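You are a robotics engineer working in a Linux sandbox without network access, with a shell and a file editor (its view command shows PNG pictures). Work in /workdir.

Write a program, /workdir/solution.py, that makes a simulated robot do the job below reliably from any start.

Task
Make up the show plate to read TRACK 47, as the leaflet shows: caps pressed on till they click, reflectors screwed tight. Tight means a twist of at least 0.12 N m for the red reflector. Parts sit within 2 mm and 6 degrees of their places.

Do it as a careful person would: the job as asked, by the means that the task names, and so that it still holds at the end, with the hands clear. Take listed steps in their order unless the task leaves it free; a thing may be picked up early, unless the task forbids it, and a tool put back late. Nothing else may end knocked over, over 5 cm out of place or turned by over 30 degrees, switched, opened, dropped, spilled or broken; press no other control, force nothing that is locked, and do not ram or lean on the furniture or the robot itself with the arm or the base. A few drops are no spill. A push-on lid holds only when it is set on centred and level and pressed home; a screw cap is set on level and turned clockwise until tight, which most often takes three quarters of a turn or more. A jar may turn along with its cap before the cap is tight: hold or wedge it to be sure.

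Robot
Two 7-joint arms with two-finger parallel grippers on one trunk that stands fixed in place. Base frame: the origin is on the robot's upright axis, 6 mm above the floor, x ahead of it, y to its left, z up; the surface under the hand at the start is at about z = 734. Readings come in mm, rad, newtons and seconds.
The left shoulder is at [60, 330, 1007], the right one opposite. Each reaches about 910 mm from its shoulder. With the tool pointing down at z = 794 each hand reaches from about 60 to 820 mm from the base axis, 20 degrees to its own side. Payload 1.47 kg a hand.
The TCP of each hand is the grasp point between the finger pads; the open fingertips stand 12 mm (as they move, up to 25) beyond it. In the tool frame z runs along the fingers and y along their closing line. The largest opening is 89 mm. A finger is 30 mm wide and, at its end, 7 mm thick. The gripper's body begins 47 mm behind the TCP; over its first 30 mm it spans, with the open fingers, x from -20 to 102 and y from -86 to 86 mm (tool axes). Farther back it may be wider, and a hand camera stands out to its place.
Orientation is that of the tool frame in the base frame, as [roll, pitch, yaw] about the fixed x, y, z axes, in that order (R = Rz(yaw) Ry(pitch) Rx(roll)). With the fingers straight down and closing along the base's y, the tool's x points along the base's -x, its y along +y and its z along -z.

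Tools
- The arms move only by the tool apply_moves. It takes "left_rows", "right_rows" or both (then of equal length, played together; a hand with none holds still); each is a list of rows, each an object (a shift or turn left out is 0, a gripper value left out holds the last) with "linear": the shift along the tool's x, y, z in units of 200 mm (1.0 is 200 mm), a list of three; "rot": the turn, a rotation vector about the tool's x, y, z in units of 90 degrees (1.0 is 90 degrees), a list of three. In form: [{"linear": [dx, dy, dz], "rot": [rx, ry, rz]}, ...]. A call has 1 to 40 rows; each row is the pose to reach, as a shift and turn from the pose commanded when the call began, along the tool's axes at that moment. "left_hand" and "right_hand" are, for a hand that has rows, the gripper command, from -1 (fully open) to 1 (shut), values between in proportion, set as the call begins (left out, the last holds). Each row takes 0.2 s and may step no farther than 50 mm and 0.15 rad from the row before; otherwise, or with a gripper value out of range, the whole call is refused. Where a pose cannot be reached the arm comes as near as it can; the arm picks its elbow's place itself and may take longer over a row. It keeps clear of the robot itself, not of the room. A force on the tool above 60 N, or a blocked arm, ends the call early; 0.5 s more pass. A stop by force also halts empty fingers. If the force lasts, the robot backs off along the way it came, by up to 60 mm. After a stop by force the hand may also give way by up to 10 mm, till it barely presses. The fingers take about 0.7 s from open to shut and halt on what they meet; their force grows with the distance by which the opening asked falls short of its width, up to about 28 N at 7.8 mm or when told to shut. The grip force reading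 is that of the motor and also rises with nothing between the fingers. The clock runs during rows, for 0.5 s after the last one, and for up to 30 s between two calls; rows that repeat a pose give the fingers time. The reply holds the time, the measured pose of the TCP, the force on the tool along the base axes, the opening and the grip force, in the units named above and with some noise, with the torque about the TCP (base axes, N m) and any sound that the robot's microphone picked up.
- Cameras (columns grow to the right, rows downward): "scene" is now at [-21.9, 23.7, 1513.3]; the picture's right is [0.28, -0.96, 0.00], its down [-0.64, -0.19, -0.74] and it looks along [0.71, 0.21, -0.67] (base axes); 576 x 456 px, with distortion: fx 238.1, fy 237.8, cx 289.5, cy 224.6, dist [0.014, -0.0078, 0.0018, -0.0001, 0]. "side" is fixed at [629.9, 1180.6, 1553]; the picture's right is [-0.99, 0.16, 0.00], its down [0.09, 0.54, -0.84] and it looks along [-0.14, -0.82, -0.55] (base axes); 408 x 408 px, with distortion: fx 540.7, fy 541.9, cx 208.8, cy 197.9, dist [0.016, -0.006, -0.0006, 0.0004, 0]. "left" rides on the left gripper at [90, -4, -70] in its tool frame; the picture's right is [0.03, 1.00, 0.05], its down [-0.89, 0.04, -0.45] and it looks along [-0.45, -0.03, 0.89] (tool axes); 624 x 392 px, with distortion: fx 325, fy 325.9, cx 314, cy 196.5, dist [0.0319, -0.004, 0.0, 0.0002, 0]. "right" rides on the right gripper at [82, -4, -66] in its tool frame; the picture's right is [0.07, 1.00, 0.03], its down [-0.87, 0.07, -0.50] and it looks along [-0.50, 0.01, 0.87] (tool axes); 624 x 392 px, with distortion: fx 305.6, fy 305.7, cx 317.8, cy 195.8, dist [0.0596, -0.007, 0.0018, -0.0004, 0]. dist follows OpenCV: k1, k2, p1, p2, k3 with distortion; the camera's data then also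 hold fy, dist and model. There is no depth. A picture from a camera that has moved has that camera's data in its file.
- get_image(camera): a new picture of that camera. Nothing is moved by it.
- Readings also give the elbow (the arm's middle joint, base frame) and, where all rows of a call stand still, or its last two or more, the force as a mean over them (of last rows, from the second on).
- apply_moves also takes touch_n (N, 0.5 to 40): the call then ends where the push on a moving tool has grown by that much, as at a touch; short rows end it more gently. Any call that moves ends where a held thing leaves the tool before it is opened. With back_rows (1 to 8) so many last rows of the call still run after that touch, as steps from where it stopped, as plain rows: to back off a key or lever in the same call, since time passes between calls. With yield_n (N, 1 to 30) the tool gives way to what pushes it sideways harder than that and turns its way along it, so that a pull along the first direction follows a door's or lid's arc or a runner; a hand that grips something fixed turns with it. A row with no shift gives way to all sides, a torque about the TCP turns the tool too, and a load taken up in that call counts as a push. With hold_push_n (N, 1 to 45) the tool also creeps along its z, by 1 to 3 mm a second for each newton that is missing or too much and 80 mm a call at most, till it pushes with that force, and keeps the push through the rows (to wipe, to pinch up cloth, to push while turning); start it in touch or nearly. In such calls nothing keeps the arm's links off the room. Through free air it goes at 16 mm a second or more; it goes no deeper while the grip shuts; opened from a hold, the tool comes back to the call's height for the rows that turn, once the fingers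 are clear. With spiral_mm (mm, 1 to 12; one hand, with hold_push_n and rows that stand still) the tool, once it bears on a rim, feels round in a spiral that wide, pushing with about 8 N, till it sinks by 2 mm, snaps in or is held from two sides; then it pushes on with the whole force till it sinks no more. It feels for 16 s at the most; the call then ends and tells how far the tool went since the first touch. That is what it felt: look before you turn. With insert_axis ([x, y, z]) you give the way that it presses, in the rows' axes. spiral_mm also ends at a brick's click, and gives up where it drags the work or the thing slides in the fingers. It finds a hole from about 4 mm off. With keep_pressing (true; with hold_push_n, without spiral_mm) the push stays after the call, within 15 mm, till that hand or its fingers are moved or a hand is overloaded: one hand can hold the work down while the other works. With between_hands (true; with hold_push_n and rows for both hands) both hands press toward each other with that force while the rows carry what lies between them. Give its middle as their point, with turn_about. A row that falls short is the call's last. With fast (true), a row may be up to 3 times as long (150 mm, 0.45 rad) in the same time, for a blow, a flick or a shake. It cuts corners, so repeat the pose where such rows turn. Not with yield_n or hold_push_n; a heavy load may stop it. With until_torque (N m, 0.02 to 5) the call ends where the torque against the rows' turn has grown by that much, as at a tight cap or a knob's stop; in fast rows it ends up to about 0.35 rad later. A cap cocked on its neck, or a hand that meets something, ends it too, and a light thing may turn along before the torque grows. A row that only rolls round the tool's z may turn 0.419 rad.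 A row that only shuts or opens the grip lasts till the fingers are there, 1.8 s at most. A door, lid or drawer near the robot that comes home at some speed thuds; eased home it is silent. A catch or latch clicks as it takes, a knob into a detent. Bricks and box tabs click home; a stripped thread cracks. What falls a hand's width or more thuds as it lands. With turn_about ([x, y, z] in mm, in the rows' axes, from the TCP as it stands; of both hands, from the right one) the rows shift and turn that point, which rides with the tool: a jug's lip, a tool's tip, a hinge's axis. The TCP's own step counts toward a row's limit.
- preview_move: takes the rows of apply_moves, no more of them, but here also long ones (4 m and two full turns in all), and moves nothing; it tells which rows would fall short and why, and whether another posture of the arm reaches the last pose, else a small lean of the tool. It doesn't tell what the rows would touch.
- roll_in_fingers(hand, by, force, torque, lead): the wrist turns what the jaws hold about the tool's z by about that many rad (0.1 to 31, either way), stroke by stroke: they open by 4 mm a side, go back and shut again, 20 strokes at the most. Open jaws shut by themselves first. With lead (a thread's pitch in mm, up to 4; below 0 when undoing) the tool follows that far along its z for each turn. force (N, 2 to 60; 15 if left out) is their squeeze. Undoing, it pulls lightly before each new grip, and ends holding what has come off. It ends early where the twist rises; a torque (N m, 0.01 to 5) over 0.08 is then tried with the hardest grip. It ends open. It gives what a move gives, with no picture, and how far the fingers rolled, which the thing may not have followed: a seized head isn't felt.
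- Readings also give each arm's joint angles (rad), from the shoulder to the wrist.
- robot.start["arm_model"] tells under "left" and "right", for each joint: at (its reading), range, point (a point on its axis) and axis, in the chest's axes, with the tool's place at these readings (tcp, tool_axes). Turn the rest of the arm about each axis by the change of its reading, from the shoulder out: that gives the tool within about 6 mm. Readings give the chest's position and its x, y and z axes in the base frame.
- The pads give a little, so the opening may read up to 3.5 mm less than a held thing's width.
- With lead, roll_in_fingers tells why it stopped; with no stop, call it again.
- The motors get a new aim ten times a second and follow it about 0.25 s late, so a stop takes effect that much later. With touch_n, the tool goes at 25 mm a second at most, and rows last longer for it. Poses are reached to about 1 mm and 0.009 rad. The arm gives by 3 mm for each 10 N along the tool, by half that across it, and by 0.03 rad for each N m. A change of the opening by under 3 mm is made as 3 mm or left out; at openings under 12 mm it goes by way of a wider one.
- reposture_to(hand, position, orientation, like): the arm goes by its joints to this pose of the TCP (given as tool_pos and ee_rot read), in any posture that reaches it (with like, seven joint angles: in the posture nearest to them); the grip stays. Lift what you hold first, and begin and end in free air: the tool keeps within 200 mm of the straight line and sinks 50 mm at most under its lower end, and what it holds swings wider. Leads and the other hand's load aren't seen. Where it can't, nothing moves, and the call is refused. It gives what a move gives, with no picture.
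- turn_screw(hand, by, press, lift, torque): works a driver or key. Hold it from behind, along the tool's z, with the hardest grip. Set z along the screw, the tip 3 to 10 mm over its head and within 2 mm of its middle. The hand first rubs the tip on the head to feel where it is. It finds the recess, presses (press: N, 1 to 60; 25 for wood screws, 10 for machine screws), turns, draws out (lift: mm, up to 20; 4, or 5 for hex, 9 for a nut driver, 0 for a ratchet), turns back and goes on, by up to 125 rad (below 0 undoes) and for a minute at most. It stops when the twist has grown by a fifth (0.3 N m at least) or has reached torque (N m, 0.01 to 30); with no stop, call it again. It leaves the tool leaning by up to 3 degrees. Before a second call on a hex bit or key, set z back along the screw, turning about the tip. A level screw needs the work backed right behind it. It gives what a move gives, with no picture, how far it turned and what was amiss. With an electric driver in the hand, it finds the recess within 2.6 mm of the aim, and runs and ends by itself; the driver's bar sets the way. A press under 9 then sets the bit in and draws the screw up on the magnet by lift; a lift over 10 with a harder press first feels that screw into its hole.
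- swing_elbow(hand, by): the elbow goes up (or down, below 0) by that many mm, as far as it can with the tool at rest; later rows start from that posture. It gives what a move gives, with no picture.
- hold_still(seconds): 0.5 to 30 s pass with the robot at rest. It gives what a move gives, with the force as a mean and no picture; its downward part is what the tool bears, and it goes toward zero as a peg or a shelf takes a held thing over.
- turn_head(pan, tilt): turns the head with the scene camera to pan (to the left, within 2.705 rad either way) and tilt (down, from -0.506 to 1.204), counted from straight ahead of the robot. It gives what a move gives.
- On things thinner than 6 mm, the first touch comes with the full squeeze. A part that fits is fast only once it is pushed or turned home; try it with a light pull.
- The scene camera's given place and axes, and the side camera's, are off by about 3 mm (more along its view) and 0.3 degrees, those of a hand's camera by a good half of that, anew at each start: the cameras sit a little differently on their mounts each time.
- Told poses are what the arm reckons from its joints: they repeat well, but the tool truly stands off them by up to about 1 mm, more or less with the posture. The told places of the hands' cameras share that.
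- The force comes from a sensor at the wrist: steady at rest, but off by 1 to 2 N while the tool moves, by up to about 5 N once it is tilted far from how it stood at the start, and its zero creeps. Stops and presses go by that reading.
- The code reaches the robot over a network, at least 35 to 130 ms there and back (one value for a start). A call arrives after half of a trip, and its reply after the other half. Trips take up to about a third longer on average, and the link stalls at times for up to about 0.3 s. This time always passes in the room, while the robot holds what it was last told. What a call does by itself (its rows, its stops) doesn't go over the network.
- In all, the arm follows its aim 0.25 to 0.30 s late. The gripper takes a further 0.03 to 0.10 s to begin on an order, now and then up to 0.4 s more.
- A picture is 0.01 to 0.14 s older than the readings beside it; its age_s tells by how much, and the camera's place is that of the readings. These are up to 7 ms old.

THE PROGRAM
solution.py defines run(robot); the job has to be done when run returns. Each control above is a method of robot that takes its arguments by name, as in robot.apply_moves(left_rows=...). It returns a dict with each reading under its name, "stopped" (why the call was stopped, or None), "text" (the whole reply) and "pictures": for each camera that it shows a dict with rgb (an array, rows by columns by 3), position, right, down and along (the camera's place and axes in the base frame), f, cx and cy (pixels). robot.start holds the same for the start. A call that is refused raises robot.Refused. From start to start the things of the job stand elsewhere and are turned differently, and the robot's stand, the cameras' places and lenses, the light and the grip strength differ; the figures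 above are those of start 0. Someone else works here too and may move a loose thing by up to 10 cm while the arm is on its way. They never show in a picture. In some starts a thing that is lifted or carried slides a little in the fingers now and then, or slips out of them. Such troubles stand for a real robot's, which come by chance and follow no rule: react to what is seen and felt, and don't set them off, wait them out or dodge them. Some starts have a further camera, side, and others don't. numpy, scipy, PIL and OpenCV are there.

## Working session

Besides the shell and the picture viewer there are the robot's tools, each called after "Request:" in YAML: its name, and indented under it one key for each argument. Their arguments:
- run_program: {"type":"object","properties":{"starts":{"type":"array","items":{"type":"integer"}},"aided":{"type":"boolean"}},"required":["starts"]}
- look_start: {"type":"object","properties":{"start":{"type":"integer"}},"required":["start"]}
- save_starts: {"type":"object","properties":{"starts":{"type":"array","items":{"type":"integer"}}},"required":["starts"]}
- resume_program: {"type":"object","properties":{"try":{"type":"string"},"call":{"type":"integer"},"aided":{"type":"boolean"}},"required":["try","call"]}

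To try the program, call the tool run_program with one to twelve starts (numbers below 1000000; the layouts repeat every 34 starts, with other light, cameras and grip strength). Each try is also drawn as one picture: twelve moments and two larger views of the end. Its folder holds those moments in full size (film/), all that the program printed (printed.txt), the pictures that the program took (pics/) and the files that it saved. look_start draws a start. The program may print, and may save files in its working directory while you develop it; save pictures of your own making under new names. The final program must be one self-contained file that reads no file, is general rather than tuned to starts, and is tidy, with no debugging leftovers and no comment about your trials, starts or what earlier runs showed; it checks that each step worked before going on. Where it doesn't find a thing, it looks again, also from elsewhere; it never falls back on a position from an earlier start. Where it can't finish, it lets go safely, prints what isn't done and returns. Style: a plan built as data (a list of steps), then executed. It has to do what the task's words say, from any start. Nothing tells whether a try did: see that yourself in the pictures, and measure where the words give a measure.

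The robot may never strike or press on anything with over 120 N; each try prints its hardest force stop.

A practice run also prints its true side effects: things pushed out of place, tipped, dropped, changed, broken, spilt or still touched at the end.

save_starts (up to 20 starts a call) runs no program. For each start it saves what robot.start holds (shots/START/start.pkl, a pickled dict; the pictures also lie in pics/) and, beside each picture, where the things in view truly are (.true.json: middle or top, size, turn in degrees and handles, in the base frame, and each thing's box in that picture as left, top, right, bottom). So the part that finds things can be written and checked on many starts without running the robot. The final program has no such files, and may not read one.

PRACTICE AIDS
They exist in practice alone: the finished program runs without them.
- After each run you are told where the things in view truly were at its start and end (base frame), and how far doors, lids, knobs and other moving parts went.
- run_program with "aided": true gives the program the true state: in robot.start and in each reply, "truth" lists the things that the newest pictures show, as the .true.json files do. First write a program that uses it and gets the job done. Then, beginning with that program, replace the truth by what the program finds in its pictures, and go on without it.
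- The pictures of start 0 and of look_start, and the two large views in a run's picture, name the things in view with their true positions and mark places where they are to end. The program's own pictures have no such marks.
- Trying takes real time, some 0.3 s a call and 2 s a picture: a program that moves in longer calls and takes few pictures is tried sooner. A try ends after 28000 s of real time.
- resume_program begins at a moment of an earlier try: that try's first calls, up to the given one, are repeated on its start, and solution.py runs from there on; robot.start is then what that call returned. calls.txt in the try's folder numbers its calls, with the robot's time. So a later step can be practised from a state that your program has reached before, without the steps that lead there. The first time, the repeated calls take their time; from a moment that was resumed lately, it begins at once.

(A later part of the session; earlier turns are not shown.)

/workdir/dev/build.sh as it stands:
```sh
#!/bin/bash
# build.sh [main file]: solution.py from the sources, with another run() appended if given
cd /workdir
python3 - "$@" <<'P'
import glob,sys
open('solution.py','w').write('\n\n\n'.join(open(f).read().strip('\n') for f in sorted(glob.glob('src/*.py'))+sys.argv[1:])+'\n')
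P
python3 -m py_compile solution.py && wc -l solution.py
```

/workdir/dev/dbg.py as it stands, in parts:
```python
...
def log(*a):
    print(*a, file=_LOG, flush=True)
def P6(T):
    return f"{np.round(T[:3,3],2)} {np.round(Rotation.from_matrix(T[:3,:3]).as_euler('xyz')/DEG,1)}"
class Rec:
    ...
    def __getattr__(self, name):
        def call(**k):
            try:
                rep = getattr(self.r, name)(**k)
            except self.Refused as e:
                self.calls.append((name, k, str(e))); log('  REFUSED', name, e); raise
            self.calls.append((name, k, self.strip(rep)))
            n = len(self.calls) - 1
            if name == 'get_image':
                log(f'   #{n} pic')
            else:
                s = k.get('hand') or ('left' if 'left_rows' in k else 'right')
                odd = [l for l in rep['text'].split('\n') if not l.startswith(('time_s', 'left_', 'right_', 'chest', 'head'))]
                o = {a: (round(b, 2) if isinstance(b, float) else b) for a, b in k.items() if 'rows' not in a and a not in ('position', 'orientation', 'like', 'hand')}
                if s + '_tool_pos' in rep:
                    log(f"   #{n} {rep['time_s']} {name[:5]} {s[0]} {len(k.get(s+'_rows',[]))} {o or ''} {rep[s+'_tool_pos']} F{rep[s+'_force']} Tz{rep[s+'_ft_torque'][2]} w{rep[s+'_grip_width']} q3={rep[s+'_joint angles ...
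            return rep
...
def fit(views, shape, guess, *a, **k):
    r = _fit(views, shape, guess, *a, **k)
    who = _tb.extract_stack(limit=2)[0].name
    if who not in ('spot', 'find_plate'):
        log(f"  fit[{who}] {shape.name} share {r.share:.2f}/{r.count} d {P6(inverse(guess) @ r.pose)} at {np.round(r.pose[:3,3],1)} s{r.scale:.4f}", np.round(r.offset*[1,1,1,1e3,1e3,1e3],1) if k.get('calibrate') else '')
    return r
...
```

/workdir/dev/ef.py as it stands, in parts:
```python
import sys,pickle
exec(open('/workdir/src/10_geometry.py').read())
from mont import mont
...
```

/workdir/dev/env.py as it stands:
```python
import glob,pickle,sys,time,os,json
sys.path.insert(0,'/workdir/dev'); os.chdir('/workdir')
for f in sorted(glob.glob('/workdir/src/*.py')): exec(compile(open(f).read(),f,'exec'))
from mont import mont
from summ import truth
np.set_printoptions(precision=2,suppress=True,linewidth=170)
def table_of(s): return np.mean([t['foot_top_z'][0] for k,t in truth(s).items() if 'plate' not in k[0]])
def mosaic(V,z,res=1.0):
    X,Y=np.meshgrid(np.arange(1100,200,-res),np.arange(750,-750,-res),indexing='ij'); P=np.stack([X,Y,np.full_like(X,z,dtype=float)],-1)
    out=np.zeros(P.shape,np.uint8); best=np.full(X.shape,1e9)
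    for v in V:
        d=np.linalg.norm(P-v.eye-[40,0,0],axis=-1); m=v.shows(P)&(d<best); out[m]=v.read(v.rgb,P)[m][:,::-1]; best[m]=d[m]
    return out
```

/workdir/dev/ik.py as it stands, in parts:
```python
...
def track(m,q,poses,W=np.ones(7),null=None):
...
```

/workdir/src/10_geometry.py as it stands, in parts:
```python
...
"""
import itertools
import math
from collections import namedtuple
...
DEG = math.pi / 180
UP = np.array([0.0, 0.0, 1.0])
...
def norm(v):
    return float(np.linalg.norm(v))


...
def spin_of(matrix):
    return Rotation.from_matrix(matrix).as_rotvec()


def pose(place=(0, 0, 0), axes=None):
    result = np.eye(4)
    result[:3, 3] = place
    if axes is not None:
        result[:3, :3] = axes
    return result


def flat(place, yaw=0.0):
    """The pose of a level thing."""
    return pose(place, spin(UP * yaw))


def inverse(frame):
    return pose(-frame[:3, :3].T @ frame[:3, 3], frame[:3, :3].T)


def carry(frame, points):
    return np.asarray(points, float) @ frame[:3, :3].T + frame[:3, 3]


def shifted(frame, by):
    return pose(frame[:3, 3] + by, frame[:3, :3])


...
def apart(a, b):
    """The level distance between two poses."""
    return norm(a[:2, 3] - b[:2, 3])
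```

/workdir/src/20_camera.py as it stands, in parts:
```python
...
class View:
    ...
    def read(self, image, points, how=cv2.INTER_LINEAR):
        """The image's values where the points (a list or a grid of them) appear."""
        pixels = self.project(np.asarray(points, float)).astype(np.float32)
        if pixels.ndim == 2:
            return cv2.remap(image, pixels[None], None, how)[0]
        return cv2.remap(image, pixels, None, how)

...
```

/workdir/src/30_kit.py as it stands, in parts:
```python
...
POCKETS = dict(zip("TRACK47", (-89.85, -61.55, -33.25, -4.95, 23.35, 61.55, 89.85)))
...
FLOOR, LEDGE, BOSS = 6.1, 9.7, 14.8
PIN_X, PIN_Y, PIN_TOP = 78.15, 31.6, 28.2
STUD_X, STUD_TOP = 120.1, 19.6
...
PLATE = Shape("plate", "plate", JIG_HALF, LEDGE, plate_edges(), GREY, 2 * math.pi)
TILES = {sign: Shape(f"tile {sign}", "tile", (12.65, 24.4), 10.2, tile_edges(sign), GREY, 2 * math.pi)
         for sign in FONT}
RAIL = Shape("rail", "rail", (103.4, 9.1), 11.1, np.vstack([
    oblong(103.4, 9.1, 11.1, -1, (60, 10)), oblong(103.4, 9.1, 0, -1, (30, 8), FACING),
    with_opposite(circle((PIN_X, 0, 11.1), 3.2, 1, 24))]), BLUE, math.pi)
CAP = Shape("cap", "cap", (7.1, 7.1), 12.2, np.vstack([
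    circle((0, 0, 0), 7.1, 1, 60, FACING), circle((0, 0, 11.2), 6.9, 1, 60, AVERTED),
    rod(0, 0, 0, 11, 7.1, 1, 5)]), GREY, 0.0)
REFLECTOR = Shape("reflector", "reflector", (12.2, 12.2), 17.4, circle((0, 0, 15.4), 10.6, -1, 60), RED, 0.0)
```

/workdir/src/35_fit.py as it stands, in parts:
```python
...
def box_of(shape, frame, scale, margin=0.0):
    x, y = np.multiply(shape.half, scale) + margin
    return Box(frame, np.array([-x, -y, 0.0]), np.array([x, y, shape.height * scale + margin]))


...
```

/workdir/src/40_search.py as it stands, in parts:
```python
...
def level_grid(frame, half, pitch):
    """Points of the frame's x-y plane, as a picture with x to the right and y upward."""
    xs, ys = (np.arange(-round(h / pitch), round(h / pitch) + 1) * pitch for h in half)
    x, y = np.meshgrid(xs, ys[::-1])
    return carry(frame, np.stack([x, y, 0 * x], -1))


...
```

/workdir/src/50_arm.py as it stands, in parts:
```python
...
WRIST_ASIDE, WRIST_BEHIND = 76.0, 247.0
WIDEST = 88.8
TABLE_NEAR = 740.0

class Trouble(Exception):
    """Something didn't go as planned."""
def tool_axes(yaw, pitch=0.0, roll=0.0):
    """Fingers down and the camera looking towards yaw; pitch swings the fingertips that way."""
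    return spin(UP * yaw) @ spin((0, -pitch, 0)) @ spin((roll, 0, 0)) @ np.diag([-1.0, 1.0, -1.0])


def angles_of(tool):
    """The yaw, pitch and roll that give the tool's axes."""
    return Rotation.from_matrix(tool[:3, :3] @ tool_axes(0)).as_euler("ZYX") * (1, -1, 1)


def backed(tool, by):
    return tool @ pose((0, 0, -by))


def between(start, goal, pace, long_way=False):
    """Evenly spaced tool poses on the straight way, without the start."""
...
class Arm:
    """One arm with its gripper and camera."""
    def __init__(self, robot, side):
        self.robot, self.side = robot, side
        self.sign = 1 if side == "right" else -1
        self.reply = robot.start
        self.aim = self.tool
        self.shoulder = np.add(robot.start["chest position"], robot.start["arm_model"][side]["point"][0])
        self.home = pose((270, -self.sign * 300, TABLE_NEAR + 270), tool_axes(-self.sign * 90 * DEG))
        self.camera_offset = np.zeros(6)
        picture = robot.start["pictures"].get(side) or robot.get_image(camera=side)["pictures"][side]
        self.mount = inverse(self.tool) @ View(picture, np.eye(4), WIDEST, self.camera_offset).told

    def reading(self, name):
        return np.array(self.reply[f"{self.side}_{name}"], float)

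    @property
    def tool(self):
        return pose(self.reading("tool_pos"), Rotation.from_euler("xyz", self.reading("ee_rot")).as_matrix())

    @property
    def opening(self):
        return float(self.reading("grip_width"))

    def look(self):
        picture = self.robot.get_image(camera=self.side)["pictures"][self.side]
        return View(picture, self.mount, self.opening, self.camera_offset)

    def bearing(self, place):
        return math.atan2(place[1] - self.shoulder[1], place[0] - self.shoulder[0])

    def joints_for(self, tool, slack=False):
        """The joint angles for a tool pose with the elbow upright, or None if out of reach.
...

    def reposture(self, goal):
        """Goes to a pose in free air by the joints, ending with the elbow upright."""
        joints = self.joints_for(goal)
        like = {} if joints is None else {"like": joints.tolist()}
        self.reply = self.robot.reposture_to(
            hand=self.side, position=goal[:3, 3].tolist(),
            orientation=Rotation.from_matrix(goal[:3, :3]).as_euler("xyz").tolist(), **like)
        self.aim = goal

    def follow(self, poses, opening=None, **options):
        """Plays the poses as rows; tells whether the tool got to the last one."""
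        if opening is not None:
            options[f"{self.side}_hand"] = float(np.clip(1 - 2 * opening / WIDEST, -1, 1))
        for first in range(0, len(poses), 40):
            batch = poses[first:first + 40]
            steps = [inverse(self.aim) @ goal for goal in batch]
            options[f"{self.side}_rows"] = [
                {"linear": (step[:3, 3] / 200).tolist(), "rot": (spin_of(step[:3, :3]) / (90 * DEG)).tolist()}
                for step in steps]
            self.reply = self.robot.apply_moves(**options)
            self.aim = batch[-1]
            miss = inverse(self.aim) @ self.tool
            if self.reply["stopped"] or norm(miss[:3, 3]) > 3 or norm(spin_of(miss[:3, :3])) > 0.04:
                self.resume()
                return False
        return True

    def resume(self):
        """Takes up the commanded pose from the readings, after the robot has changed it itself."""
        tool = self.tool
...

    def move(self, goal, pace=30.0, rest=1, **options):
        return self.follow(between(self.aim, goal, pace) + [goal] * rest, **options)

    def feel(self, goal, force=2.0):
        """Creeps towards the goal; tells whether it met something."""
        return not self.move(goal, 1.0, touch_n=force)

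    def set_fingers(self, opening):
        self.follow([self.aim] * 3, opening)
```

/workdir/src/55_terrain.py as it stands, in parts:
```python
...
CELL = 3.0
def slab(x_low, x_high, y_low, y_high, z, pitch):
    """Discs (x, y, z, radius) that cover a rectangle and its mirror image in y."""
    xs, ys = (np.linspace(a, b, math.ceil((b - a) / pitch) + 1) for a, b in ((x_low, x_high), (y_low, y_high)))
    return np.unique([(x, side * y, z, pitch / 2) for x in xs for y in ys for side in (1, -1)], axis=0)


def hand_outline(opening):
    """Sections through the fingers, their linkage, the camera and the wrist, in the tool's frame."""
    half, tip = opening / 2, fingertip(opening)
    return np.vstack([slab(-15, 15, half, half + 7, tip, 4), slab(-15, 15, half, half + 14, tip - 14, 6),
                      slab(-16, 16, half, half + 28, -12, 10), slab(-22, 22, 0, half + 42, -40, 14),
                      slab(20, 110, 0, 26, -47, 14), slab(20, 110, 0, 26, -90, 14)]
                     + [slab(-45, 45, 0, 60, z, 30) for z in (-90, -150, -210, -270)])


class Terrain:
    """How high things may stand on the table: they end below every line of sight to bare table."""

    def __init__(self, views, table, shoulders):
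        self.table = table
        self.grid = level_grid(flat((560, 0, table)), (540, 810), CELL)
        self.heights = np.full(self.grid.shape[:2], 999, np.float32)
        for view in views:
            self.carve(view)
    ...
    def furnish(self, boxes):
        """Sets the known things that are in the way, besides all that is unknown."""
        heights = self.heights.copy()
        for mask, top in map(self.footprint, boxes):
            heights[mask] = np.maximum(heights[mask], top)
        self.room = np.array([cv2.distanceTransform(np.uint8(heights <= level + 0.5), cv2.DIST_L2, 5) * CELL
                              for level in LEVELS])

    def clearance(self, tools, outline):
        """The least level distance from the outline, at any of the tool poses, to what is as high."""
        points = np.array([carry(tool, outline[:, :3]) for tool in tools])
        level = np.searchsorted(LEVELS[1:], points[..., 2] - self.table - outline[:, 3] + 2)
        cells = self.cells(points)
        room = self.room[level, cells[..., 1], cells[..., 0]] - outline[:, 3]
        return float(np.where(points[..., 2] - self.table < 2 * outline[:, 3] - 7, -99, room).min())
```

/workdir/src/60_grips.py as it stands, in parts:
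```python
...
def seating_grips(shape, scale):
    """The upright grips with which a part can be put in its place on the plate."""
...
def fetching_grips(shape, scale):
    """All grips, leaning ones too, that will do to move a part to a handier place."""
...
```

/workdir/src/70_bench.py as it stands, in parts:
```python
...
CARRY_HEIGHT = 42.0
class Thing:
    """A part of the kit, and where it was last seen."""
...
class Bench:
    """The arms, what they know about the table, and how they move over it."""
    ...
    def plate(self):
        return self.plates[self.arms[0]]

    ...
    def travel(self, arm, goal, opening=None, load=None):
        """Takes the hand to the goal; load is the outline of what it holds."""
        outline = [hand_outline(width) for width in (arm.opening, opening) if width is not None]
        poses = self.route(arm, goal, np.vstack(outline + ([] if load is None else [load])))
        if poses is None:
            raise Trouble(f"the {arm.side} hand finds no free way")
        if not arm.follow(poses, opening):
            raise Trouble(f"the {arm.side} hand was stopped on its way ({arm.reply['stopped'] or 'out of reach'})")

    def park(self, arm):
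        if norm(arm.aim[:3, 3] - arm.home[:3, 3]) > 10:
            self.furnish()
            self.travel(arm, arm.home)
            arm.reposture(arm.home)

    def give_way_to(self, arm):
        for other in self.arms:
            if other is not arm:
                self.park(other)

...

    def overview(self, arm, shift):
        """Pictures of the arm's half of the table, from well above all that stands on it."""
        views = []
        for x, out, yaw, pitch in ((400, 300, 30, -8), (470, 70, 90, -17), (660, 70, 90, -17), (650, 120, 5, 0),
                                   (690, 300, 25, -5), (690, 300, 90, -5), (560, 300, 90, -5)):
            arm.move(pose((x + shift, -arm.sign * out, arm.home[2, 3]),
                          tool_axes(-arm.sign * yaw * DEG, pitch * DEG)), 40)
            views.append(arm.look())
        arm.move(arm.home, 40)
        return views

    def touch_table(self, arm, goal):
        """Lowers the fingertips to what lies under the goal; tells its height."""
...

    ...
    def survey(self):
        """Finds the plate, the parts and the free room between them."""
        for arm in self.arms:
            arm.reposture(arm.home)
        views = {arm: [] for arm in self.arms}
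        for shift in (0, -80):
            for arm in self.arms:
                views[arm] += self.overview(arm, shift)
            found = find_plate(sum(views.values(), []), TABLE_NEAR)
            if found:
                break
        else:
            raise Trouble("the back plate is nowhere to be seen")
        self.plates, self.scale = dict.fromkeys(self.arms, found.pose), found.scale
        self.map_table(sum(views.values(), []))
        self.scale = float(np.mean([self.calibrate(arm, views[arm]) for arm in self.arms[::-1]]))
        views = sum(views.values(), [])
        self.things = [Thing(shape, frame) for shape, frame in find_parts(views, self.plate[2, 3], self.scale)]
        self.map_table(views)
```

```bash
cd /workdir/dev && cat > t6.py <<'E'
from ik import *
class R: start=pickle.load(open('shots/1/start.pkl','rb'))
a=Arm(R,'right'); m=R.start['arm_model']['right']; rng=np.random.default_rng(0)
def way(s,g):
    for lw in (False,True):
        P=between(s,g,25,lw)
        if all(a.joints_for(p,True) is not None for p in P): return P
def rnd(plate):
    while True:
        g=pose((rng.uniform(550,620),rng.uniform(-110,130),790) if plate else (rng.uniform(370,750),rng.uniform(-340,-100),790),tool_axes(rng.uniform(-4,4)))
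        if a.joints_for(g) is not None: return g
def lateral(P,E):
    return np.array([(e-a.shoulder)@(-math.sin(b),math.cos(b),0) for p,e in zip(P,E) for b in [a.bearing(p[:3,3])]])
rows=[]
for k in range(150):
    s,g=rnd(k%2),rnd(1-k%2); P=way(s,g)
    if P is None: continue
    q0=a.joints_for(s); q,E=track(m,q0,P); L=lateral(P,E)
    rows.append((q[6]-q0[6],L[-1],E[:,1].min(),q[6]-a.joints_for(g)[6],q[2]))
rows=np.array(sorted(rows)); print(rows[::8]); print(rows[:,2].min())
E
python3 t6.py
```

```text
[[  -4.26  -93.78 -420.17    0.35    0.68]
 [  -3.02    6.67 -318.04   -0.03    0.39]
 [  -1.99  -66.67 -311.15    0.26    0.55]
 [  -1.59  -34.16 -277.43    0.13    0.28]
 [  -1.12  -35.2  -280.15    0.15    0.36]
 [  -0.84  -16.01 -283.41    0.06    0.14]
 [  -0.6    11.   -310.36   -0.04   -0.09]
 [  -0.39   -2.17 -274.19    0.01    0.02]
 [  -0.2    -8.58 -263.84    0.04    0.09]
 [   0.01  -26.02 -305.03    0.1     0.2 ]
 [   0.27   -7.91 -275.18    0.03    0.06]
 [   0.47    9.62 -255.77   -0.04   -0.11]
 [   0.64   23.82 -247.2    -0.1    -0.23]
 [   1.02    1.56 -316.66   -0.01   -0.01]
 [   1.36    1.02 -315.76   -0.01   -0.47]
 [   1.72   14.86 -300.48   -0.06   -0.11]
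 [   2.28   42.69 -226.39   -0.19   -0.5 ]
 [   2.87   51.49 -276.82   -0.24   -0.92]
 [   3.35  115.59 -177.65   -0.42   -0.84]]
-420.17156262616044
```

```bash
cd /workdir && cat > dev/main_x.py <<'E'
def run(robot):
    a=Arm(robot,'left')
    def st(n): print(n,a.reply['time_s'],a.reading('joint angles'),a.reading('elbow'),P6(inverse(a.aim)@a.tool))
    g=pose((600,100,810),tool_axes(0.5)); a.reposture(shifted(g,UP*60)); a.move(g); st('start')
    a.follow([g@flat((0,0,0),-0.4*k) for k in range(1,7)]); st('fast roll')
    a.follow([a.aim@flat((0,0,0),0.1*k) for k in range(1,25)]); st('slow roll back')
    a.move(pose((560,60,810),tool_axes(1.7))); st('mixed')
    a.reply=robot.swing_elbow(hand='left',by=50); st('swing'); print(a.reply['text'][-200:])
    a.move(pose((600,100,810),tool_axes(2.9))); st('mixed')
    a.reposture(a.aim); st('repost')
    a.reposture(pose((560,60,790),tool_axes(0.5))); st('repost low')
E
dev/build.sh dev/main_x.py dev/dbg.py
```

```text
998 solution.py
```

Request:
resume_program:
  try: "010_start4"
  call: 33

```text
start 4: the program ran to its end; ended at 75 s after 10 calls; force stops 0; side effects: none; picture: runs/013_start4/film.png
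truly, at the start (base frame, mm): letter t tile middle [460.0, 150.0, 746.0], turned -42.0 degrees; letter r tile middle [691.0, 156.0, 746.0], turned 121.0 degrees; letter a tile middle [691.0, 310.0, 746.0], turned -3.0 degrees; letter c tile middle [736.0, 116.0, 746.0], turned -119.0 degrees; letter k tile middle [524.0, 308.0, 746.0], turned -36.0 degrees; figure four tile middle [770.0, -2.0, 746.0], turned -160.0 degrees; figure seven tile middle [859.0, 164.0, 746.0], turned -162.0 degrees; clamp rail middle [543.0, -125.0, 746.0], turned 85.0 degrees; clamp rail middle [768.0, -160.0, 746.0], turned -56.0 degrees; black push cap middle [609.0, -323.0, 747.0], turned -5.0 degrees; black push cap middle [463.0, -422.0, 747.0], turned -72.0 degrees; black push cap middle [713.0, -443.0, 747.0], turned 41.0 degrees; black push cap middle [443.0, -305.0, 747.0], turned 86.0 degrees; red reflector middle [699.0, -377.0, 750.0], turned 106.0 degrees; red reflector middle [669.0, -473.0, 750.0], turned 131.0 degrees; figure one tile middle [575.0, 123.0, 746.0], turned -129.0 degrees
truly, at the end (base frame, mm): letter t tile middle [460.0, 150.0, 746.0], turned -42.0 degrees; letter r tile middle [691.0, 156.0, 746.0], turned 121.0 degrees; letter a tile middle [691.0, 310.0, 746.0], turned -3.0 degrees; letter c tile middle [736.0, 116.0, 746.0], turned -119.0 degrees; letter k tile middle [524.0, 308.0, 746.0], turned -36.0 degrees; figure four tile middle [770.0, -2.0, 746.0], turned -160.0 degrees; figure seven tile middle [859.0, 164.0, 746.0], turned -162.0 degrees; clamp rail middle [543.0, -125.0, 746.0], turned 85.0 degrees; clamp rail middle [768.0, -160.0, 746.0], turned -56.0 degrees; black push cap middle [609.0, -323.0, 747.0], turned -5.0 degrees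; black push cap middle [463.0, -422.0, 747.0], turned -72.0 degrees; black push cap middle [713.0, -443.0, 747.0], turned 41.0 degrees; black push cap middle [443.0, -305.0, 747.0], turned 86.0 degrees; red reflector middle [699.0, -377.0, 750.0], turned 106.0 degrees; red reflector middle [669.0, -473.0, 750.0], turned 131.0 degrees; figure one tile middle [575.0, 123.0, 746.0], turned -129.0 degrees
start 56.3 [ 0.4   0.57  0.01  1.72 -0.01  0.85 -2.24] [ 247.1  250.7 1225.1] [0.39 0.33 0.5 ] [-0.1  0.1  0. ]
fast roll 58.2 [ 0.76  0.62 -0.43  1.71  0.32  0.89 -0.04] [ 226.   201.  1218.1] [0.  0.  0.1] [-0.2 -0.1 -0.1]
slow roll back 63.6 [ 0.4   0.57  0.    1.73 -0.    0.84 -2.24] [ 246.   251.  1225.1] [-0.14  0.26 -0.1 ] [ 0.1 -0.2  0.1]
mixed 66.5 [ 0.68  0.53 -0.21  1.81  0.14  0.81 -1.04] [ 215.   218.  1235.1] [ 0.26  0.34 -0.1 ] [ 0.2  0.  -0. ]
swing 67.4 [ 0.68  0.52 -0.21  1.81  0.14  0.82 -1.04] [ 215.   218.  1235.1] [-0.01  0.1  -0.3 ] [ 0.2  0.  -0. ]
 2.644, -0.01, 1.468, -2.286]
right_elbow: [-149.1, -364.9, 1215.9]
chest position: [-0.0, -0.2, 1007.0]
chest axes: [[1.0, 0.0, 0.0], [0.0, 1.0, 0.0], [0.0, 0.0, 1.0]]
head pan, tilt: [-0.073, 0.803]
mixed 70.4 [ 0.77  0.62 -0.43  1.71  0.33  0.88 -0.04] [ 225.9  201.  1218. ] [-0.05  0.22  0.4 ] [-0.2  0.  -0. ]
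repost 71.7 [ 0.4   0.57  0.    1.72 -0.    0.85  0.17] [ 247.3  251.  1225. ] [-0.24  0.27  0.2 ] [ 0.1 -0.1 -0. ]
repost low 75.2 [ 0.5   0.55 -0.    1.82  0.    0.77 -2.14] [ 234.   235.1 1229. ] [-0.22 -0.23 -0.3 ] [-0.1 -0.1 -0.1]
```

```bash
cd /workdir; python3 - <<'E'
s=open('src/50_arm.py').read()
a=s.index("    def reposture("); b=s.index("    def follow(")
s=s[:a]+'''    def reposture(self, goal):
        """Goes to a pose in free air by the joints, ending with the elbow a little inward of upright."""
        joints = self.joints_for(goal, slack=True)
        if joints is not None:
            with contextlib.suppress(self.robot.Refused):
                self.reply = self.robot.reposture_to(
                    hand=self.side, position=goal[:3, 3].tolist(), like=(joints + ELBOW_INWARD).tolist(),
                    orientation=Rotation.from_matrix(goal[:3, :3]).as_euler("xyz").tolist())
                self.aim = goal

'''+s[b:]
s=s.replace("WIDEST = 88.8\n","ELBOW_INWARD = (0.22, 0, -0.26, 0, 0.19, 0, -0.1)\nWIDEST = 88.8\n")
s=s.replace('''            miss = inverse(self.aim) @ self.tool
            if self.reply["stopped"] or norm(miss[:3, 3]) > 3 or norm(spin_of(miss[:3, :3])) > 0.04:
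''','''            if self.reply["stopped"] or "out of reach" in self.reply["text"] or apart(self.aim, self.tool) > 8:
''')
s=s.replace('''    def move(self''','''    def cruise(self, poses, opening=None):
        """Follows a long way in stretches; turning swings the elbow out, so it is brought back in."""
        for first in range(0, len(poses), 9):
            if not -0.6 < self.reading("joint angles")[2] < -0.05:
                self.reposture(self.aim)
            if not self.follow(poses[first:first + 9], opening):
                raise Trouble(f"the {self.side} hand was held up: {self.reply['stopped'] or 'out of reach'}")

    def move(self''')
s=s.replace("pose((270, -self.sign * 300, TABLE_NEAR + 270), tool_axes(-self.sign * 90 * DEG))","pose((470, -self.sign * 300, TABLE_NEAR + 270), tool_axes(-self.sign * 90 * DEG))")
s+='''
    def settle(self, goal, pace=5.0, **options):
        """Moves to the goal and corrects what the readings show to be off."""
        for _ in range(3):
            if not self.move(goal, pace, rest=2, **options):
                return False
            miss = inverse(goal) @ self.tool
            if norm(carry(miss, (0, 0, 25))[:2]) < 0.35 and norm(spin_of(miss[:3, :3])) < 0.006:
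                break
            self.aim = self.tool
        return True
'''
open('src/50_arm.py','w').write(s)
s=open('src/10_geometry.py').read()
s=s.replace("import itertools\n","import contextlib\nimport itertools\n")
open('src/10_geometry.py','w').write(s)
s=open('src/70_bench.py').read()
s=s.replace('''        if not arm.follow(poses, opening):
            raise Trouble(f"the {arm.side} hand was stopped on its way ({arm.reply['stopped'] or 'out of reach'})")
''','''        arm.cruise(poses, opening)
''').replace('''            self.travel(arm, arm.home)
            arm.reposture(arm.home)
''','''            self.travel(arm, arm.home)
''')
a=s.index("        for x, out, yaw, pitch in (("); b=s.index("        return views")
s=s[:a]+'''        for x, out, yaw, pitch in ((480, 240, 25, 0), (470, 70, 90, -17), (660, 70, 90, -17), (650, 120, 5, 0),
                                   (690, 300, 25, -5), (690, 300, 90, -5), (470, 300, 90, 0)):
            goal = pose((x, -arm.sign * out, arm.home[2, 3]), tool_axes(-arm.sign * (yaw + turn) * DEG, pitch * DEG))
            arm.cruise(between(arm.aim, goal, 40))
            views.append(arm.look())
'''+s[b:]
s=s.replace("def overview(self, arm, shift)","def overview(self, arm, turn)").replace("for shift in (0, -80):","for turn in (0, 40):").replace("self.overview(arm, shift)","self.overview(arm, turn)")
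s=s.replace('''        self.scale = float(np.mean(''','''        for arm in self.arms:
            self.widen_home(arm)
        self.scale = float(np.mean(''')
s=s.replace('''    def park(self''','''    def widen_home(self, arm):
        """Swings the arm's resting place outward, as far as there is ample room."""
        for degrees in range(45, 0, -5):
            about_shoulder = flat(arm.shoulder, -arm.sign * degrees * DEG) @ pose(-arm.shoulder)
            if self.terrain.clearance([about_shoulder @ arm.home], hand_outline(WIDEST)) > 120:
                arm.home = about_shoulder @ arm.home
                return

    def park(self''')
open('src/70_bench.py','w').write(s)
E
cat > dev/main_x.py <<'E'
def run(robot):
    import pickle
    b=Bench(robot); b.survey()
    for t in b.things: log(t.shape.name,P6(t.pose))
    for a in b.arms: b.park(a)
    pickle.dump(dict(plates=[b.plates[a] for a in b.arms],off=[a.camera_offset for a in b.arms],homes=[a.home for a in b.arms],scale=b.scale,things=[(t.shape.name,t.pose) for t in b.things],h=b.terrain.heights),open('state.pkl','wb'))
E
dev/build.sh dev/main_x.py dev/dbg.py
```

```text
1021 solution.py
```

Request:
run_program:
  starts: [1]
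  aided: true

```text
start 1: the program ran to its end; ended at 155 s after 98 calls; force stops 0; side effects: none; picture: runs/014_start1/film.png
truly, at the start (base frame, mm): letter t tile middle [427.0, 360.0, 736.0], turned 143.0 degrees; letter r tile middle [406.0, 266.0, 736.0], turned 77.0 degrees; letter a tile middle [424.0, 105.0, 736.0], turned -141.0 degrees; letter c tile middle [708.0, 352.0, 736.0], turned -28.0 degrees; letter k tile middle [586.0, 399.0, 736.0], turned 4.0 degrees; figure four tile middle [682.0, 185.0, 736.0], turned -79.0 degrees; figure seven tile middle [738.0, 250.0, 736.0], turned 150.0 degrees; clamp rail middle [665.0, 30.0, 736.0], turned -83.0 degrees; clamp rail middle [763.0, 5.0, 736.0], turned 92.0 degrees; black push cap middle [553.0, -280.0, 737.0], turned -169.0 degrees; black push cap middle [815.0, -238.0, 737.0], turned -152.0 degrees; black push cap middle [698.0, -105.0, 737.0], turned 129.0 degrees; black push cap middle [462.0, -211.0, 737.0], turned 52.0 degrees; red reflector middle [683.0, -345.0, 739.0], turned 37.0 degrees; red reflector middle [580.0, -225.0, 739.0], turned 152.0 degrees; show plate back middle [585.0, 10.0, 746.0], turned -90.0 degrees
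truly, at the end (base frame, mm): letter t tile middle [427.0, 360.0, 736.0], turned 143.0 degrees; letter r tile middle [406.0, 266.0, 736.0], turned 77.0 degrees; letter a tile middle [424.0, 105.0, 736.0], turned -141.0 degrees; letter c tile middle [708.0, 352.0, 736.0], turned -28.0 degrees; letter k tile middle [586.0, 399.0, 736.0], turned 4.0 degrees; figure four tile middle [682.0, 185.0, 736.0], turned -79.0 degrees; figure seven tile middle [738.0, 250.0, 736.0], turned 150.0 degrees; clamp rail middle [665.0, 30.0, 736.0], turned -83.0 degrees; clamp rail middle [763.0, 5.0, 736.0], turned 92.0 degrees; black push cap middle [553.0, -280.0, 737.0], turned -169.0 degrees; black push cap middle [698.0, -105.0, 737.0], turned 129.0 degrees; black push cap middle [462.0, -211.0, 737.0], turned 52.0 degrees; red reflector middle [683.0, -345.0, 739.0], turned 37.0 degrees; red reflector middle [580.0, -225.0, 739.0], turned 152.0 degrees; figure one tile middle [506.0, 255.0, 736.0], turned -84.0 degrees; purple bolt pot middle [521.0, 436.0, 758.0], turned -139.0 degrees
```

```bash
cd /workdir && sed -i "s/'chest', 'head'))\]/'chest', 'head', 'left joints allow', 'right joints allow'))]/" dev/dbg.py; grep -v '^   #' runs/014_start1/log.txt | sed 's/ d \[.*\] at/ at/' | cut -c1-200; grep touch runs/014_start1/log.txt | sed 's/[a-z]* joints allow[^]]*\]//' | cut -c1-400; grep -o 'q3=[-0-9.]*' runs/014_start1/log.txt | tr '\n' ' ' | sed 's/q3=//g'
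```

```text
  fit[<genexpr>] plate share 0.72/3625 at [584.4  10.  730.7] s0.9995 [-0.3  1.8  0.5  3.5  3.5 -1.2]
  fit[<genexpr>] plate share 0.61/3641 at [584.4  10.  730.7] s0.9993 [-0.2  1.9  0.5  3.8  3.3 -1. ]
  fit[<genexpr>] plate share 0.71/4033 at [583.9  10.8 730.2] s0.9999 [ 0.9  1.   0.3 -1.4  1.8 -0.9]
  fit[<genexpr>] plate share 0.62/4039 at [583.9  10.7 730.2] s1.0001 [ 1.   1.   0.2 -1.6  1.6 -0.9]
  fit[find_parts] rail share 0.54/734 at [664.9  30.3 730. ] s0.9997 
  fit[find_parts] tile A share 0.96/770 at [423.9 105.  729.8] s0.9997 
  fit[find_parts] cap share 0.66/263 at [ 462.3 -211.6  729.8] s0.9997 
  fit[find_parts] reflector share 0.78/300 at [ 682.7 -345.9  730.1] s0.9997 
  fit[find_parts] tile 4 share 0.85/751 at [681.  185.2 729.8] s0.9997 
  fit[find_parts] reflector share 0.81/272 at [ 580.1 -225.5  729.9] s0.9997 
  fit[find_parts] cap share 0.58/350 at [ 697.6 -105.5  729.6] s0.9997 
  fit[find_parts] rail share 0.55/512 at [762.1   4.7 729.8] s0.9997 
  fit[find_parts] cap share 0.68/315 at [ 552.3 -280.5  730. ] s0.9997 
  fit[find_parts] tile 7 share 0.88/722 at [736.9 249.8 729.6] s0.9997 
  fit[find_parts] cap share 0.54/305 at [ 814.2 -239.   730. ] s0.9997 
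  fit[find_parts] tile 1 share 0.92/648 at [505.6 254.5 730.1] s0.9997 
  fit[find_parts] tile R share 0.98/932 at [404.7 266.2 730.2] s0.9997 
  fit[find_parts] tile C share 0.92/958 at [707.  351.7 729.8] s0.9997 
  fit[find_parts] tile P share 0.97/1047 at [577.2 295.5 729.6] s0.9997 
  fit[find_parts] tile T share 0.97/501 at [426.1 359.5 730.2] s0.9997 
  fit[find_parts] tile K share 0.98/1055 at [585.3 399.6 729.2] s0.9997 
  fit[find_parts] tile 1 share 0.02/692 at [407.1 -68.2 730.1] s0.9997 
  fit[find_parts] tile 1 share 0.04/661 at [577.9 204.5 730. ] s0.9997 
  fit[find_parts] tile 1 share 0.04/674 at [ 582.  -186.2  730.1] s0.9997 
  fit[find_parts] cap share 0.42/340 at [676.1 478.8 730.6] s0.9997 
  fit[find_parts] cap share 0.29/140 at [982.4 462.1 730.2] s0.9997 
rail [664.88  30.27 729.95] [  0.    0.  -82.5]
tile A [423.93 104.97 729.81] [   0.     0.  -141.3]
cap [ 462.34 -211.62  729.85] [0. 0. 0.]
reflector [ 682.7  -345.86  730.07] [0. 0. 0.]
tile 4 [681.   185.23 729.82] [  0.    0.  -78.5]
reflector [ 580.14 -225.49  729.91] [0. 0. 0.]
cap [ 697.59 -105.46  729.63] [0. 0. 0.]
rail [762.11   4.74 729.82] [  0.   0. -88.]
cap [ 552.32 -280.53  729.99] [0. 0. 0.]
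tile 7 [736.91 249.8  729.57] [  0.    0.  149.7]
cap [ 814.23 -239.04  729.99] [0. 0. 0.]
tile 1 [505.56 254.49 730.12] [  0.    0.  -83.6]
tile R [404.68 266.25 730.16] [ 0.   0.  76.7]
tile C [707.04 351.73 729.84] [  0.    0.  -28.2]
tile P [577.18 295.54 729.62] [   0.     0.  -112.7]
tile T [426.13 359.45 730.2 ] [  0.    0.  142.7]
tile K [585.29 399.65 729.22] [0.  0.  3.9]
   #67 94.5 apply r 8 {'touch_n': 3} [384.0, 9.1, 760.3] F[-0.4, 0.1, -0.6] Tz0.01 w19.5 q3=-0.115 
   #68 96.4 apply r 14 {'touch_n': 2.0} [383.3, 8.5, 755.5] F[-0.6, 0.2, -0.3] Tz0.01 w19.5 q3=-0.112  | stopped in row 6 (right hand): the force on the tool changed by as much as was asked; the commanded pose now lies on the row's line, as far along as the tool got
   #94 139.8 apply l 8 {'touch_n': 3} [483.4, 9.2, 760.4] F[0.0, -0.2, -0.2] Tz-0.01 w19.5 q3=-0.101 
   #95 141.9 apply l 14 {'touch_n': 2.0} [484.0, 8.8, 754.9] F[-0.1, -0.1, 0.2] Tz0.0 w19.5 q3=-0.099  | stopped in row 7 (left hand): the force on the tool changed by as much as was asked; the commanded pose now lies on the row's line, as far along as the tool got
-0.075 -0.089 -0.086 -0.087 0.035 0.035 0.068 0.068 0.031 -0.244 -0.124 -0.059 -0.173 -0.346 -0.372 -0.332 -0.099 -0.101 0.021 0.021 0.056 0.056 0.019 -0.209 -0.157 -0.094 -0.152 -0.33 -0.36 -0.318 -0.185 -0.08 -0.229 -0.412 -0.449 -0.567 -0.576 -0.703 -0.236 -0.288 -0.447 -0.29 -0.105 0.031 -0.22 -0.133 -0.115 -0.112 -0.119 -0.258 -0.438 -0.197 -0.079 -0.188 -0.379 -0.415 -0.532 -0.539 -0.672 -0.241 -0.293 -0.456 -0.295 -0.112 0.033 -0.227 -0.115 -0.101 -0.099 -0.103 -0.199 -0.332 
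```

```bash
cd /workdir && python3 - <<'E'
s=open('src/50_arm.py').read()
a=s.index("    def follow("); b=s.index("    def cruise(")
s=s[:a]+'''    def follow(self, poses, opening=None, **options):
        """Plays the poses as rows; tells whether the tool got to the last one."""
        if opening is not None:
            options[f"{self.side}_hand"] = float(np.clip(1 - 2 * opening / WIDEST, -1, 1))
        for first in range(0, len(poses), 40):
            start, batch = self.aim, poses[first:first + 40]
            options[f"{self.side}_rows"] = [
                {"linear": (step[:3, 3] / 200).tolist(), "rot": (spin_of(step[:3, :3]) / (90 * DEG)).tolist()}
                for step in inverse(start) @ np.array(batch)]
            self.reply = self.robot.apply_moves(**options)
            self.aim = batch[-1]
            if "row's line" in self.reply["text"]:
                self.aim = min(between(start, self.aim, 0.1), key=lambda aim: norm(aim - self.tool))
                return False
            if self.reply["stopped"] or "out of reach" in self.reply["text"] or apart(self.aim, self.tool) > 8:
                self.aim = self.tool
                return False
        return True

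'''+s[b:]
open('src/50_arm.py','w').write(s)
E
cat > src/75_job.py <<'E'
# ---------------------------------------------------------------- handling the parts

# target: where the thing is to go; final: whether that is its seat or only a handier place.
Errand = namedtuple("Errand", "thing arm grip target final")

ENTRY = {"tile": FLOOR + 10.2, "rail": PIN_TOP, "cap": PIN_TOP, "reflector": STUD_TOP}


class Moved(Trouble):
    """The thing isn't where it was last seen."""


class Job(Bench):
    """Fetches the parts and puts them on the plate."""

    def seat_pose(self, arm, seat):
        return self.plates[arm] @ pose(np.multiply(seat, self.scale))

    def hover(self, frame, grip):
        """The tool pose from which a part at the frame is approached, and at which it is carried."""
        tool = frame @ grip.hold
        return backed(tool, max(15, self.terrain.table + CARRY_HEIGHT - frame[2, 3]) / -tool[2, 2])

    def room_for(self, arm, frame, grip):
        """The hand's clearance with a part at the frame, or None if the arm can't get there."""
        tools = [frame @ grip.hold]
        if arm.joints_for(tools[0]) is None:
            return None
        tools.append(self.hover(frame, grip))
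        if arm.joints_for(tools[1]) is None or any(apart(tools[0], other.home) < 220
                                                   for other in self.arms if other is not arm):
            return None
        return min(self.terrain.clearance(tools, hand_outline(opening)) for opening in (grip.width, grip.gap))

    def direct_errands(self, thing, frame, seat):
        """The ways, each with its merit, to take a thing from the frame straight to the seat."""
        shape = thing.shape
        for arm, grip in itertools.product(self.arms, seating_grips(shape, self.scale)):
            room = self.room_for(arm, frame, grip)
            if room is not None and room > 2:
                first = arm.joints_for(frame @ grip.hold)
                for turn in np.arange(0, 6.2, shape.period or 45 * DEG):
                    target = self.seat_pose(arm, seat) @ flat((0, 0, 0), turn)
                    if self.room_for(arm, target, grip) is not None:
                        last = arm.joints_for(target @ grip.hold)
                        yield (min(room, 15) - abs(last[6] - first[6]) - abs(last[6]) + 3 * min(last[3], 1.4)
                               + 2 * (not arm.parked)), Errand(thing, arm, grip, target, True)

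    def fetching_errand(self, things, seat):
        """The best way to move one of the things to where it can be taken to the seat."""
        options = []
        for thing, arm, grip in itertools.product(things, self.arms, fetching_grips(things[0].shape, self.scale)):
            room = self.room_for(arm, thing.pose, grip)
            if room is not None and room > 0:
                _, pitch, roll = angles_of(grip.hold)
                merit = -40 / (room + 2) - 6 * abs(pitch) - 30 * abs(roll) - 0.02 * abs(grip.hold[0, 3])
                options.append((merit, thing, arm, grip))
        places = sorted(itertools.product(range(-240, 241, 30), range(-95, -280, -30)), key=norm)
        for _, thing, arm, grip in sorted(options, key=lambda option: -option[0])[:20]:
            self.furnish(thing)
            for place, turn in itertools.product(places, (0, 2, 1, 3)):
                target = self.seat_pose(arm, (*place, 0)) @ flat((0, 0, 0), turn * 90 * DEG)
                if (self.terrain.clearance([target], outline_of(thing.shape, self.scale)) > 22
                        and (self.room_for(arm, target, grip) or 0) > 10
                        and all(any(self.direct_errands(thing, shifted(target, (x, 0, 0)), seat)) for x in (0, 15))):
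                    return Errand(thing, arm, grip, target, False)
        raise Trouble(f"neither hand can get at the {things[0].shape.name}")

    def choose(self, shape, seat):
        things = [thing for thing in self.things if thing.shape is shape and not thing.seated]
        options = []
        for thing in things:
            self.furnish(thing)
            options += self.direct_errands(thing, thing.pose, seat)
        if options:
            return max(options, key=lambda option: option[0])[1]
        return self.fetching_errand(things[-1:], seat)

    def sight(self, arm, thing, rise=1.0):
        """Looks at a thing from close by, and notes exactly where it lies."""
        view = arm.look()
        found = fit([view], thing.shape, thing.pose, self.scale, (2, 2, rise), (0, 0, 0.05 * bool(thing.shape.period)),
                    (7, 5, 3, 2, 1.5))
        if found.share < 0.3:
            raise Moved(f"the {thing.shape.name} has moved")
        thing.pose = found.pose

    def take(self, errand):
        thing, arm, grip = errand[:3]
        self.give_way_to(arm)
        self.furnish(thing)
        self.travel(arm, self.hover(thing.pose, grip), grip.gap)
        self.sight(arm, thing)
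        arm.move(self.hover(thing.pose, grip))
        tool = thing.pose @ grip.hold
        thing.pose[2, 3] = self.touch_table(arm, tool)
        self.sight(arm, thing, 0.1)
        arm.move(thing.pose @ grip.hold)
        arm.set_fingers(grip.width - 10)
        if abs(arm.opening - grip.width + 1.5) > 3:
            raise Trouble(f"the fingers missed the {thing.shape.name}")
        arm.move(self.hover(thing.pose, grip), 10)

    def held_pose(self, view, errand, hold):
        """The tool's pose in the frame of the part that it holds, as the view shows it."""
        closing = np.abs(hold[:3, 1])
        found = fit([view], errand.thing.shape, view.tool @ inverse(hold), self.scale, (1.5, 1.5, 0.5),
                    0.005 + 0.02 * closing, (7, 5, 3, 2, 1.5))
        return inverse(found.pose) @ view.tool

    def bring(self, errand, seat):
        """Carries the part to just above its seat; tells how it sits in the fingers."""
        thing, arm, grip, target, _ = errand
        load = outline_of(thing.shape, self.scale, inverse(grip.hold))
        self.travel(arm, self.hover(target, grip), load=load)
        hold, on_plate = grip.hold, inverse(self.plates[arm]) @ target
        for rise in (7, 1.5):
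            view = arm.look()
            hold = self.held_pose(view, errand, hold)
            covers = [box_of(other.shape, other.pose, self.scale, 1) for other in self.things if other.seated]
            covers.append(box_of(thing.shape, view.tool @ inverse(hold), self.scale, 1))
            found = fit([view], PLATE, self.plates[arm], self.scale, (0.7, 0.7, 0.4), (0, 0, 0.003), (4, 3, 2, 1.5), covers)
            target = found.pose @ on_plate
            arm.settle(shifted(target @ hold, UP * ((ENTRY[thing.shape.kind] - seat[2]) * self.scale + rise)), touch_n=3)
        return target, hold

    def set_down(self, errand):
        thing, arm, grip, target, _ = errand
        self.travel(arm, self.hover(target, grip), load=outline_of(thing.shape, self.scale, inverse(grip.hold)))
        hold = self.held_pose(arm.look(), errand, grip.hold)
        if arm.move(shifted(target @ grip.hold, UP * 6), 5, touch_n=3):
            arm.feel(shifted(target @ grip.hold, -UP * 4))
        arm.set_fingers(grip.gap)
        arm.move(self.hover(target, grip), 10)
        thing.pose = target

    def mount(self, shape, seat):
        while True:
            errand = self.choose(shape, seat)
            self.take(errand)
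            if errand.final:
                break
            self.set_down(errand)
        thing, arm, grip = errand[:3]
        target, hold = self.bring(errand, seat)
        arm.feel(shifted(target @ hold, -UP * 3), 3)
        log("  SEAT", shape.name, P6(inverse(target) @ arm.tool @ inverse(hold)))
        self.held_pose(arm.look(), errand, hold)
        arm.set_fingers(grip.width + 4)
        arm.move(self.hover(target, grip), 10)
        thing.pose, thing.seated = target, True
        self.sight(arm, thing)
        return errand, target
E
python3 - <<'E'
s=open('/workdir/src/55_terrain.py').read()
s=s.replace('''def hand_outline(opening):''','''@functools.cache
def hand_outline(opening):''')
s=s.replace('''class Terrain:''','''def outline_of(shape, scale, frame=np.eye(4)):
    discs = slab(-shape.half[0] * scale, shape.half[0] * scale, 0, shape.half[1] * scale, 0, 6)
    return np.c_[carry(frame, discs[:, :3]), discs[:, 3]]


class Terrain:''')
open('/workdir/src/55_terrain.py','w').write(s)
s=open('/workdir/src/10_geometry.py').read()
s=s.replace("import itertools\n","import functools\nimport itertools\n")
open('/workdir/src/10_geometry.py','w').write(s)
s=open('/workdir/src/50_arm.py').read()
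s=s.replace('''    def look(self)''','''    @property
    def parked(self):
        return norm(self.aim[:3, 3] - self.home[:3, 3]) < 10

    def look(self)''')
open('/workdir/src/50_arm.py','w').write(s)
s=open('/workdir/src/70_bench.py').read()
s=s.replace("if norm(arm.aim[:3, 3] - arm.home[:3, 3]) > 10:","if not arm.parked:")
open('/workdir/src/70_bench.py','w').write(s)
E
cat > dev/state.py <<'E'
import pickle
SH={s.name:s for s in [*TILES.values(),RAIL,CAP,REFLECTOR]}
def save_state(b,name='state.pkl'):
    pickle.dump(dict(plates=[b.plates[a] for a in b.arms],off=[a.camera_offset for a in b.arms],homes=[a.home for a in b.arms],scale=b.scale,things=[(t.shape.name,t.pose,t.seated) for t in b.things],h=b.terrain.heights),open(name,'wb'))
def load_state(b,name):
    d=pickle.load(open(name,'rb')); b.scale=d['scale']
    for a,p,o,h in zip(b.arms,d['plates'],d['off'],d['homes']): b.plates[a]=p; a.camera_offset=o; a.home=h
    for n,p,*r in d['things']:
        b.things.append(Thing(SH[n],p)); b.things[-1].seated=bool(r and r[0])
    t=b.terrain=Terrain.__new__(Terrain); t.table=b.plate[2,3]; t.grid=level_grid(flat((560,0,t.table)),(540,810),CELL); t.heights=d['h']; b.furnish()
E
cat > dev/main_x.py <<'E'
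def run(robot):
    b=Job(robot); load_state(b,'/workdir/runs/014_start1/state.pkl')
    for s,x in POCKETS.items():
        log('==',s); b.mount(TILES[s],(x,0,FLOOR))
    for y in (PIN_Y,-PIN_Y):
        log('== rail'); b.mount(RAIL,(0,y,LEDGE))
    save_state(b)
E
dev/build.sh dev/state.py dev/main_x.py dev/dbg.py
```

```text
1196 solution.py
```

Request:
resume_program:
  try: "014_start1"
  call: 98

```text
start 1: the program crashed; ended at 478 s after 222 calls; force stops 0; side effects: none; picture: runs/015_start1/film.png
truly, at the start (base frame, mm): letter t tile middle [427.0, 360.0, 736.0], turned 143.0 degrees; letter r tile middle [406.0, 266.0, 736.0], turned 77.0 degrees; letter a tile middle [424.0, 105.0, 736.0], turned -141.0 degrees; letter c tile middle [708.0, 352.0, 736.0], turned -28.0 degrees; letter k tile middle [586.0, 399.0, 736.0], turned 4.0 degrees; figure four tile middle [682.0, 185.0, 736.0], turned -79.0 degrees; figure seven tile middle [738.0, 250.0, 736.0], turned 150.0 degrees; clamp rail middle [665.0, 30.0, 736.0], turned -83.0 degrees; clamp rail middle [763.0, 5.0, 736.0], turned 92.0 degrees; black push cap middle [553.0, -280.0, 737.0], turned -169.0 degrees; black push cap middle [815.0, -238.0, 737.0], turned -152.0 degrees; black push cap middle [698.0, -105.0, 737.0], turned 129.0 degrees; black push cap middle [462.0, -211.0, 737.0], turned 52.0 degrees; red reflector middle [683.0, -345.0, 739.0], turned 37.0 degrees; red reflector middle [580.0, -225.0, 739.0], turned 152.0 degrees; show plate back middle [585.0, 10.0, 746.0], turned -90.0 degrees
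truly, at the end (base frame, mm): letter t tile middle [585.0, 99.0, 744.0], turned -90.0 degrees; letter r tile middle [584.0, 72.0, 742.0], turned -90.0 degrees; letter a tile middle [585.0, 44.0, 742.0], turned -90.0 degrees; letter c tile middle [585.0, 15.0, 742.0], turned -90.0 degrees; letter k tile middle [585.0, -13.0, 742.0], turned -89.0 degrees; figure four tile middle [585.0, -51.0, 742.0], turned -90.0 degrees; figure seven tile middle [585.0, -79.0, 742.0], turned -89.0 degrees; clamp rail middle [616.0, 11.0, 747.0], turned -90.0 degrees; clamp rail middle [763.0, 5.0, 736.0], turned 92.0 degrees; black push cap middle [553.0, -280.0, 737.0], turned -169.0 degrees; black push cap middle [698.0, -105.0, 737.0], turned 129.0 degrees; black push cap middle [462.0, -211.0, 737.0], turned 52.0 degrees; red reflector middle [683.0, -345.0, 739.0], turned 37.0 degrees; red reflector middle [580.0, -225.0, 739.0], turned 152.0 degrees; show plate back middle [585.0, 10.0, 746.0], turned -90.0 degrees; leaflet middle [898.0, 12.0, 870.0], turned -90.0 degrees
Traceback (most recent call last):
  File "solution.py", line 1194, in run
    _run(rec)
    ~~~~^^^^^
  File "solution.py", line 1147, in run
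    log('== rail'); b.mount(RAIL,(0,y,LEDGE))
                    ~~~~~~~^^^^^^^^^^^^^^^^^^
  File "solution.py", line 1113, in mount
    errand = self.choose(shape, seat)
  File "solution.py", line 1051, in choose
    return self.fetching_errand(things[-1:], seat)
           ~~~~~~~~~~~~~~~~~~~~^^^^^^^^^^^^^^^^^^^
  File "solution.py", line 1041, in fetching_errand
    raise Trouble(f"neither hand can get at the {things[0].shape.name}")
<run_path>.Trouble: neither hand can get at the rail
```

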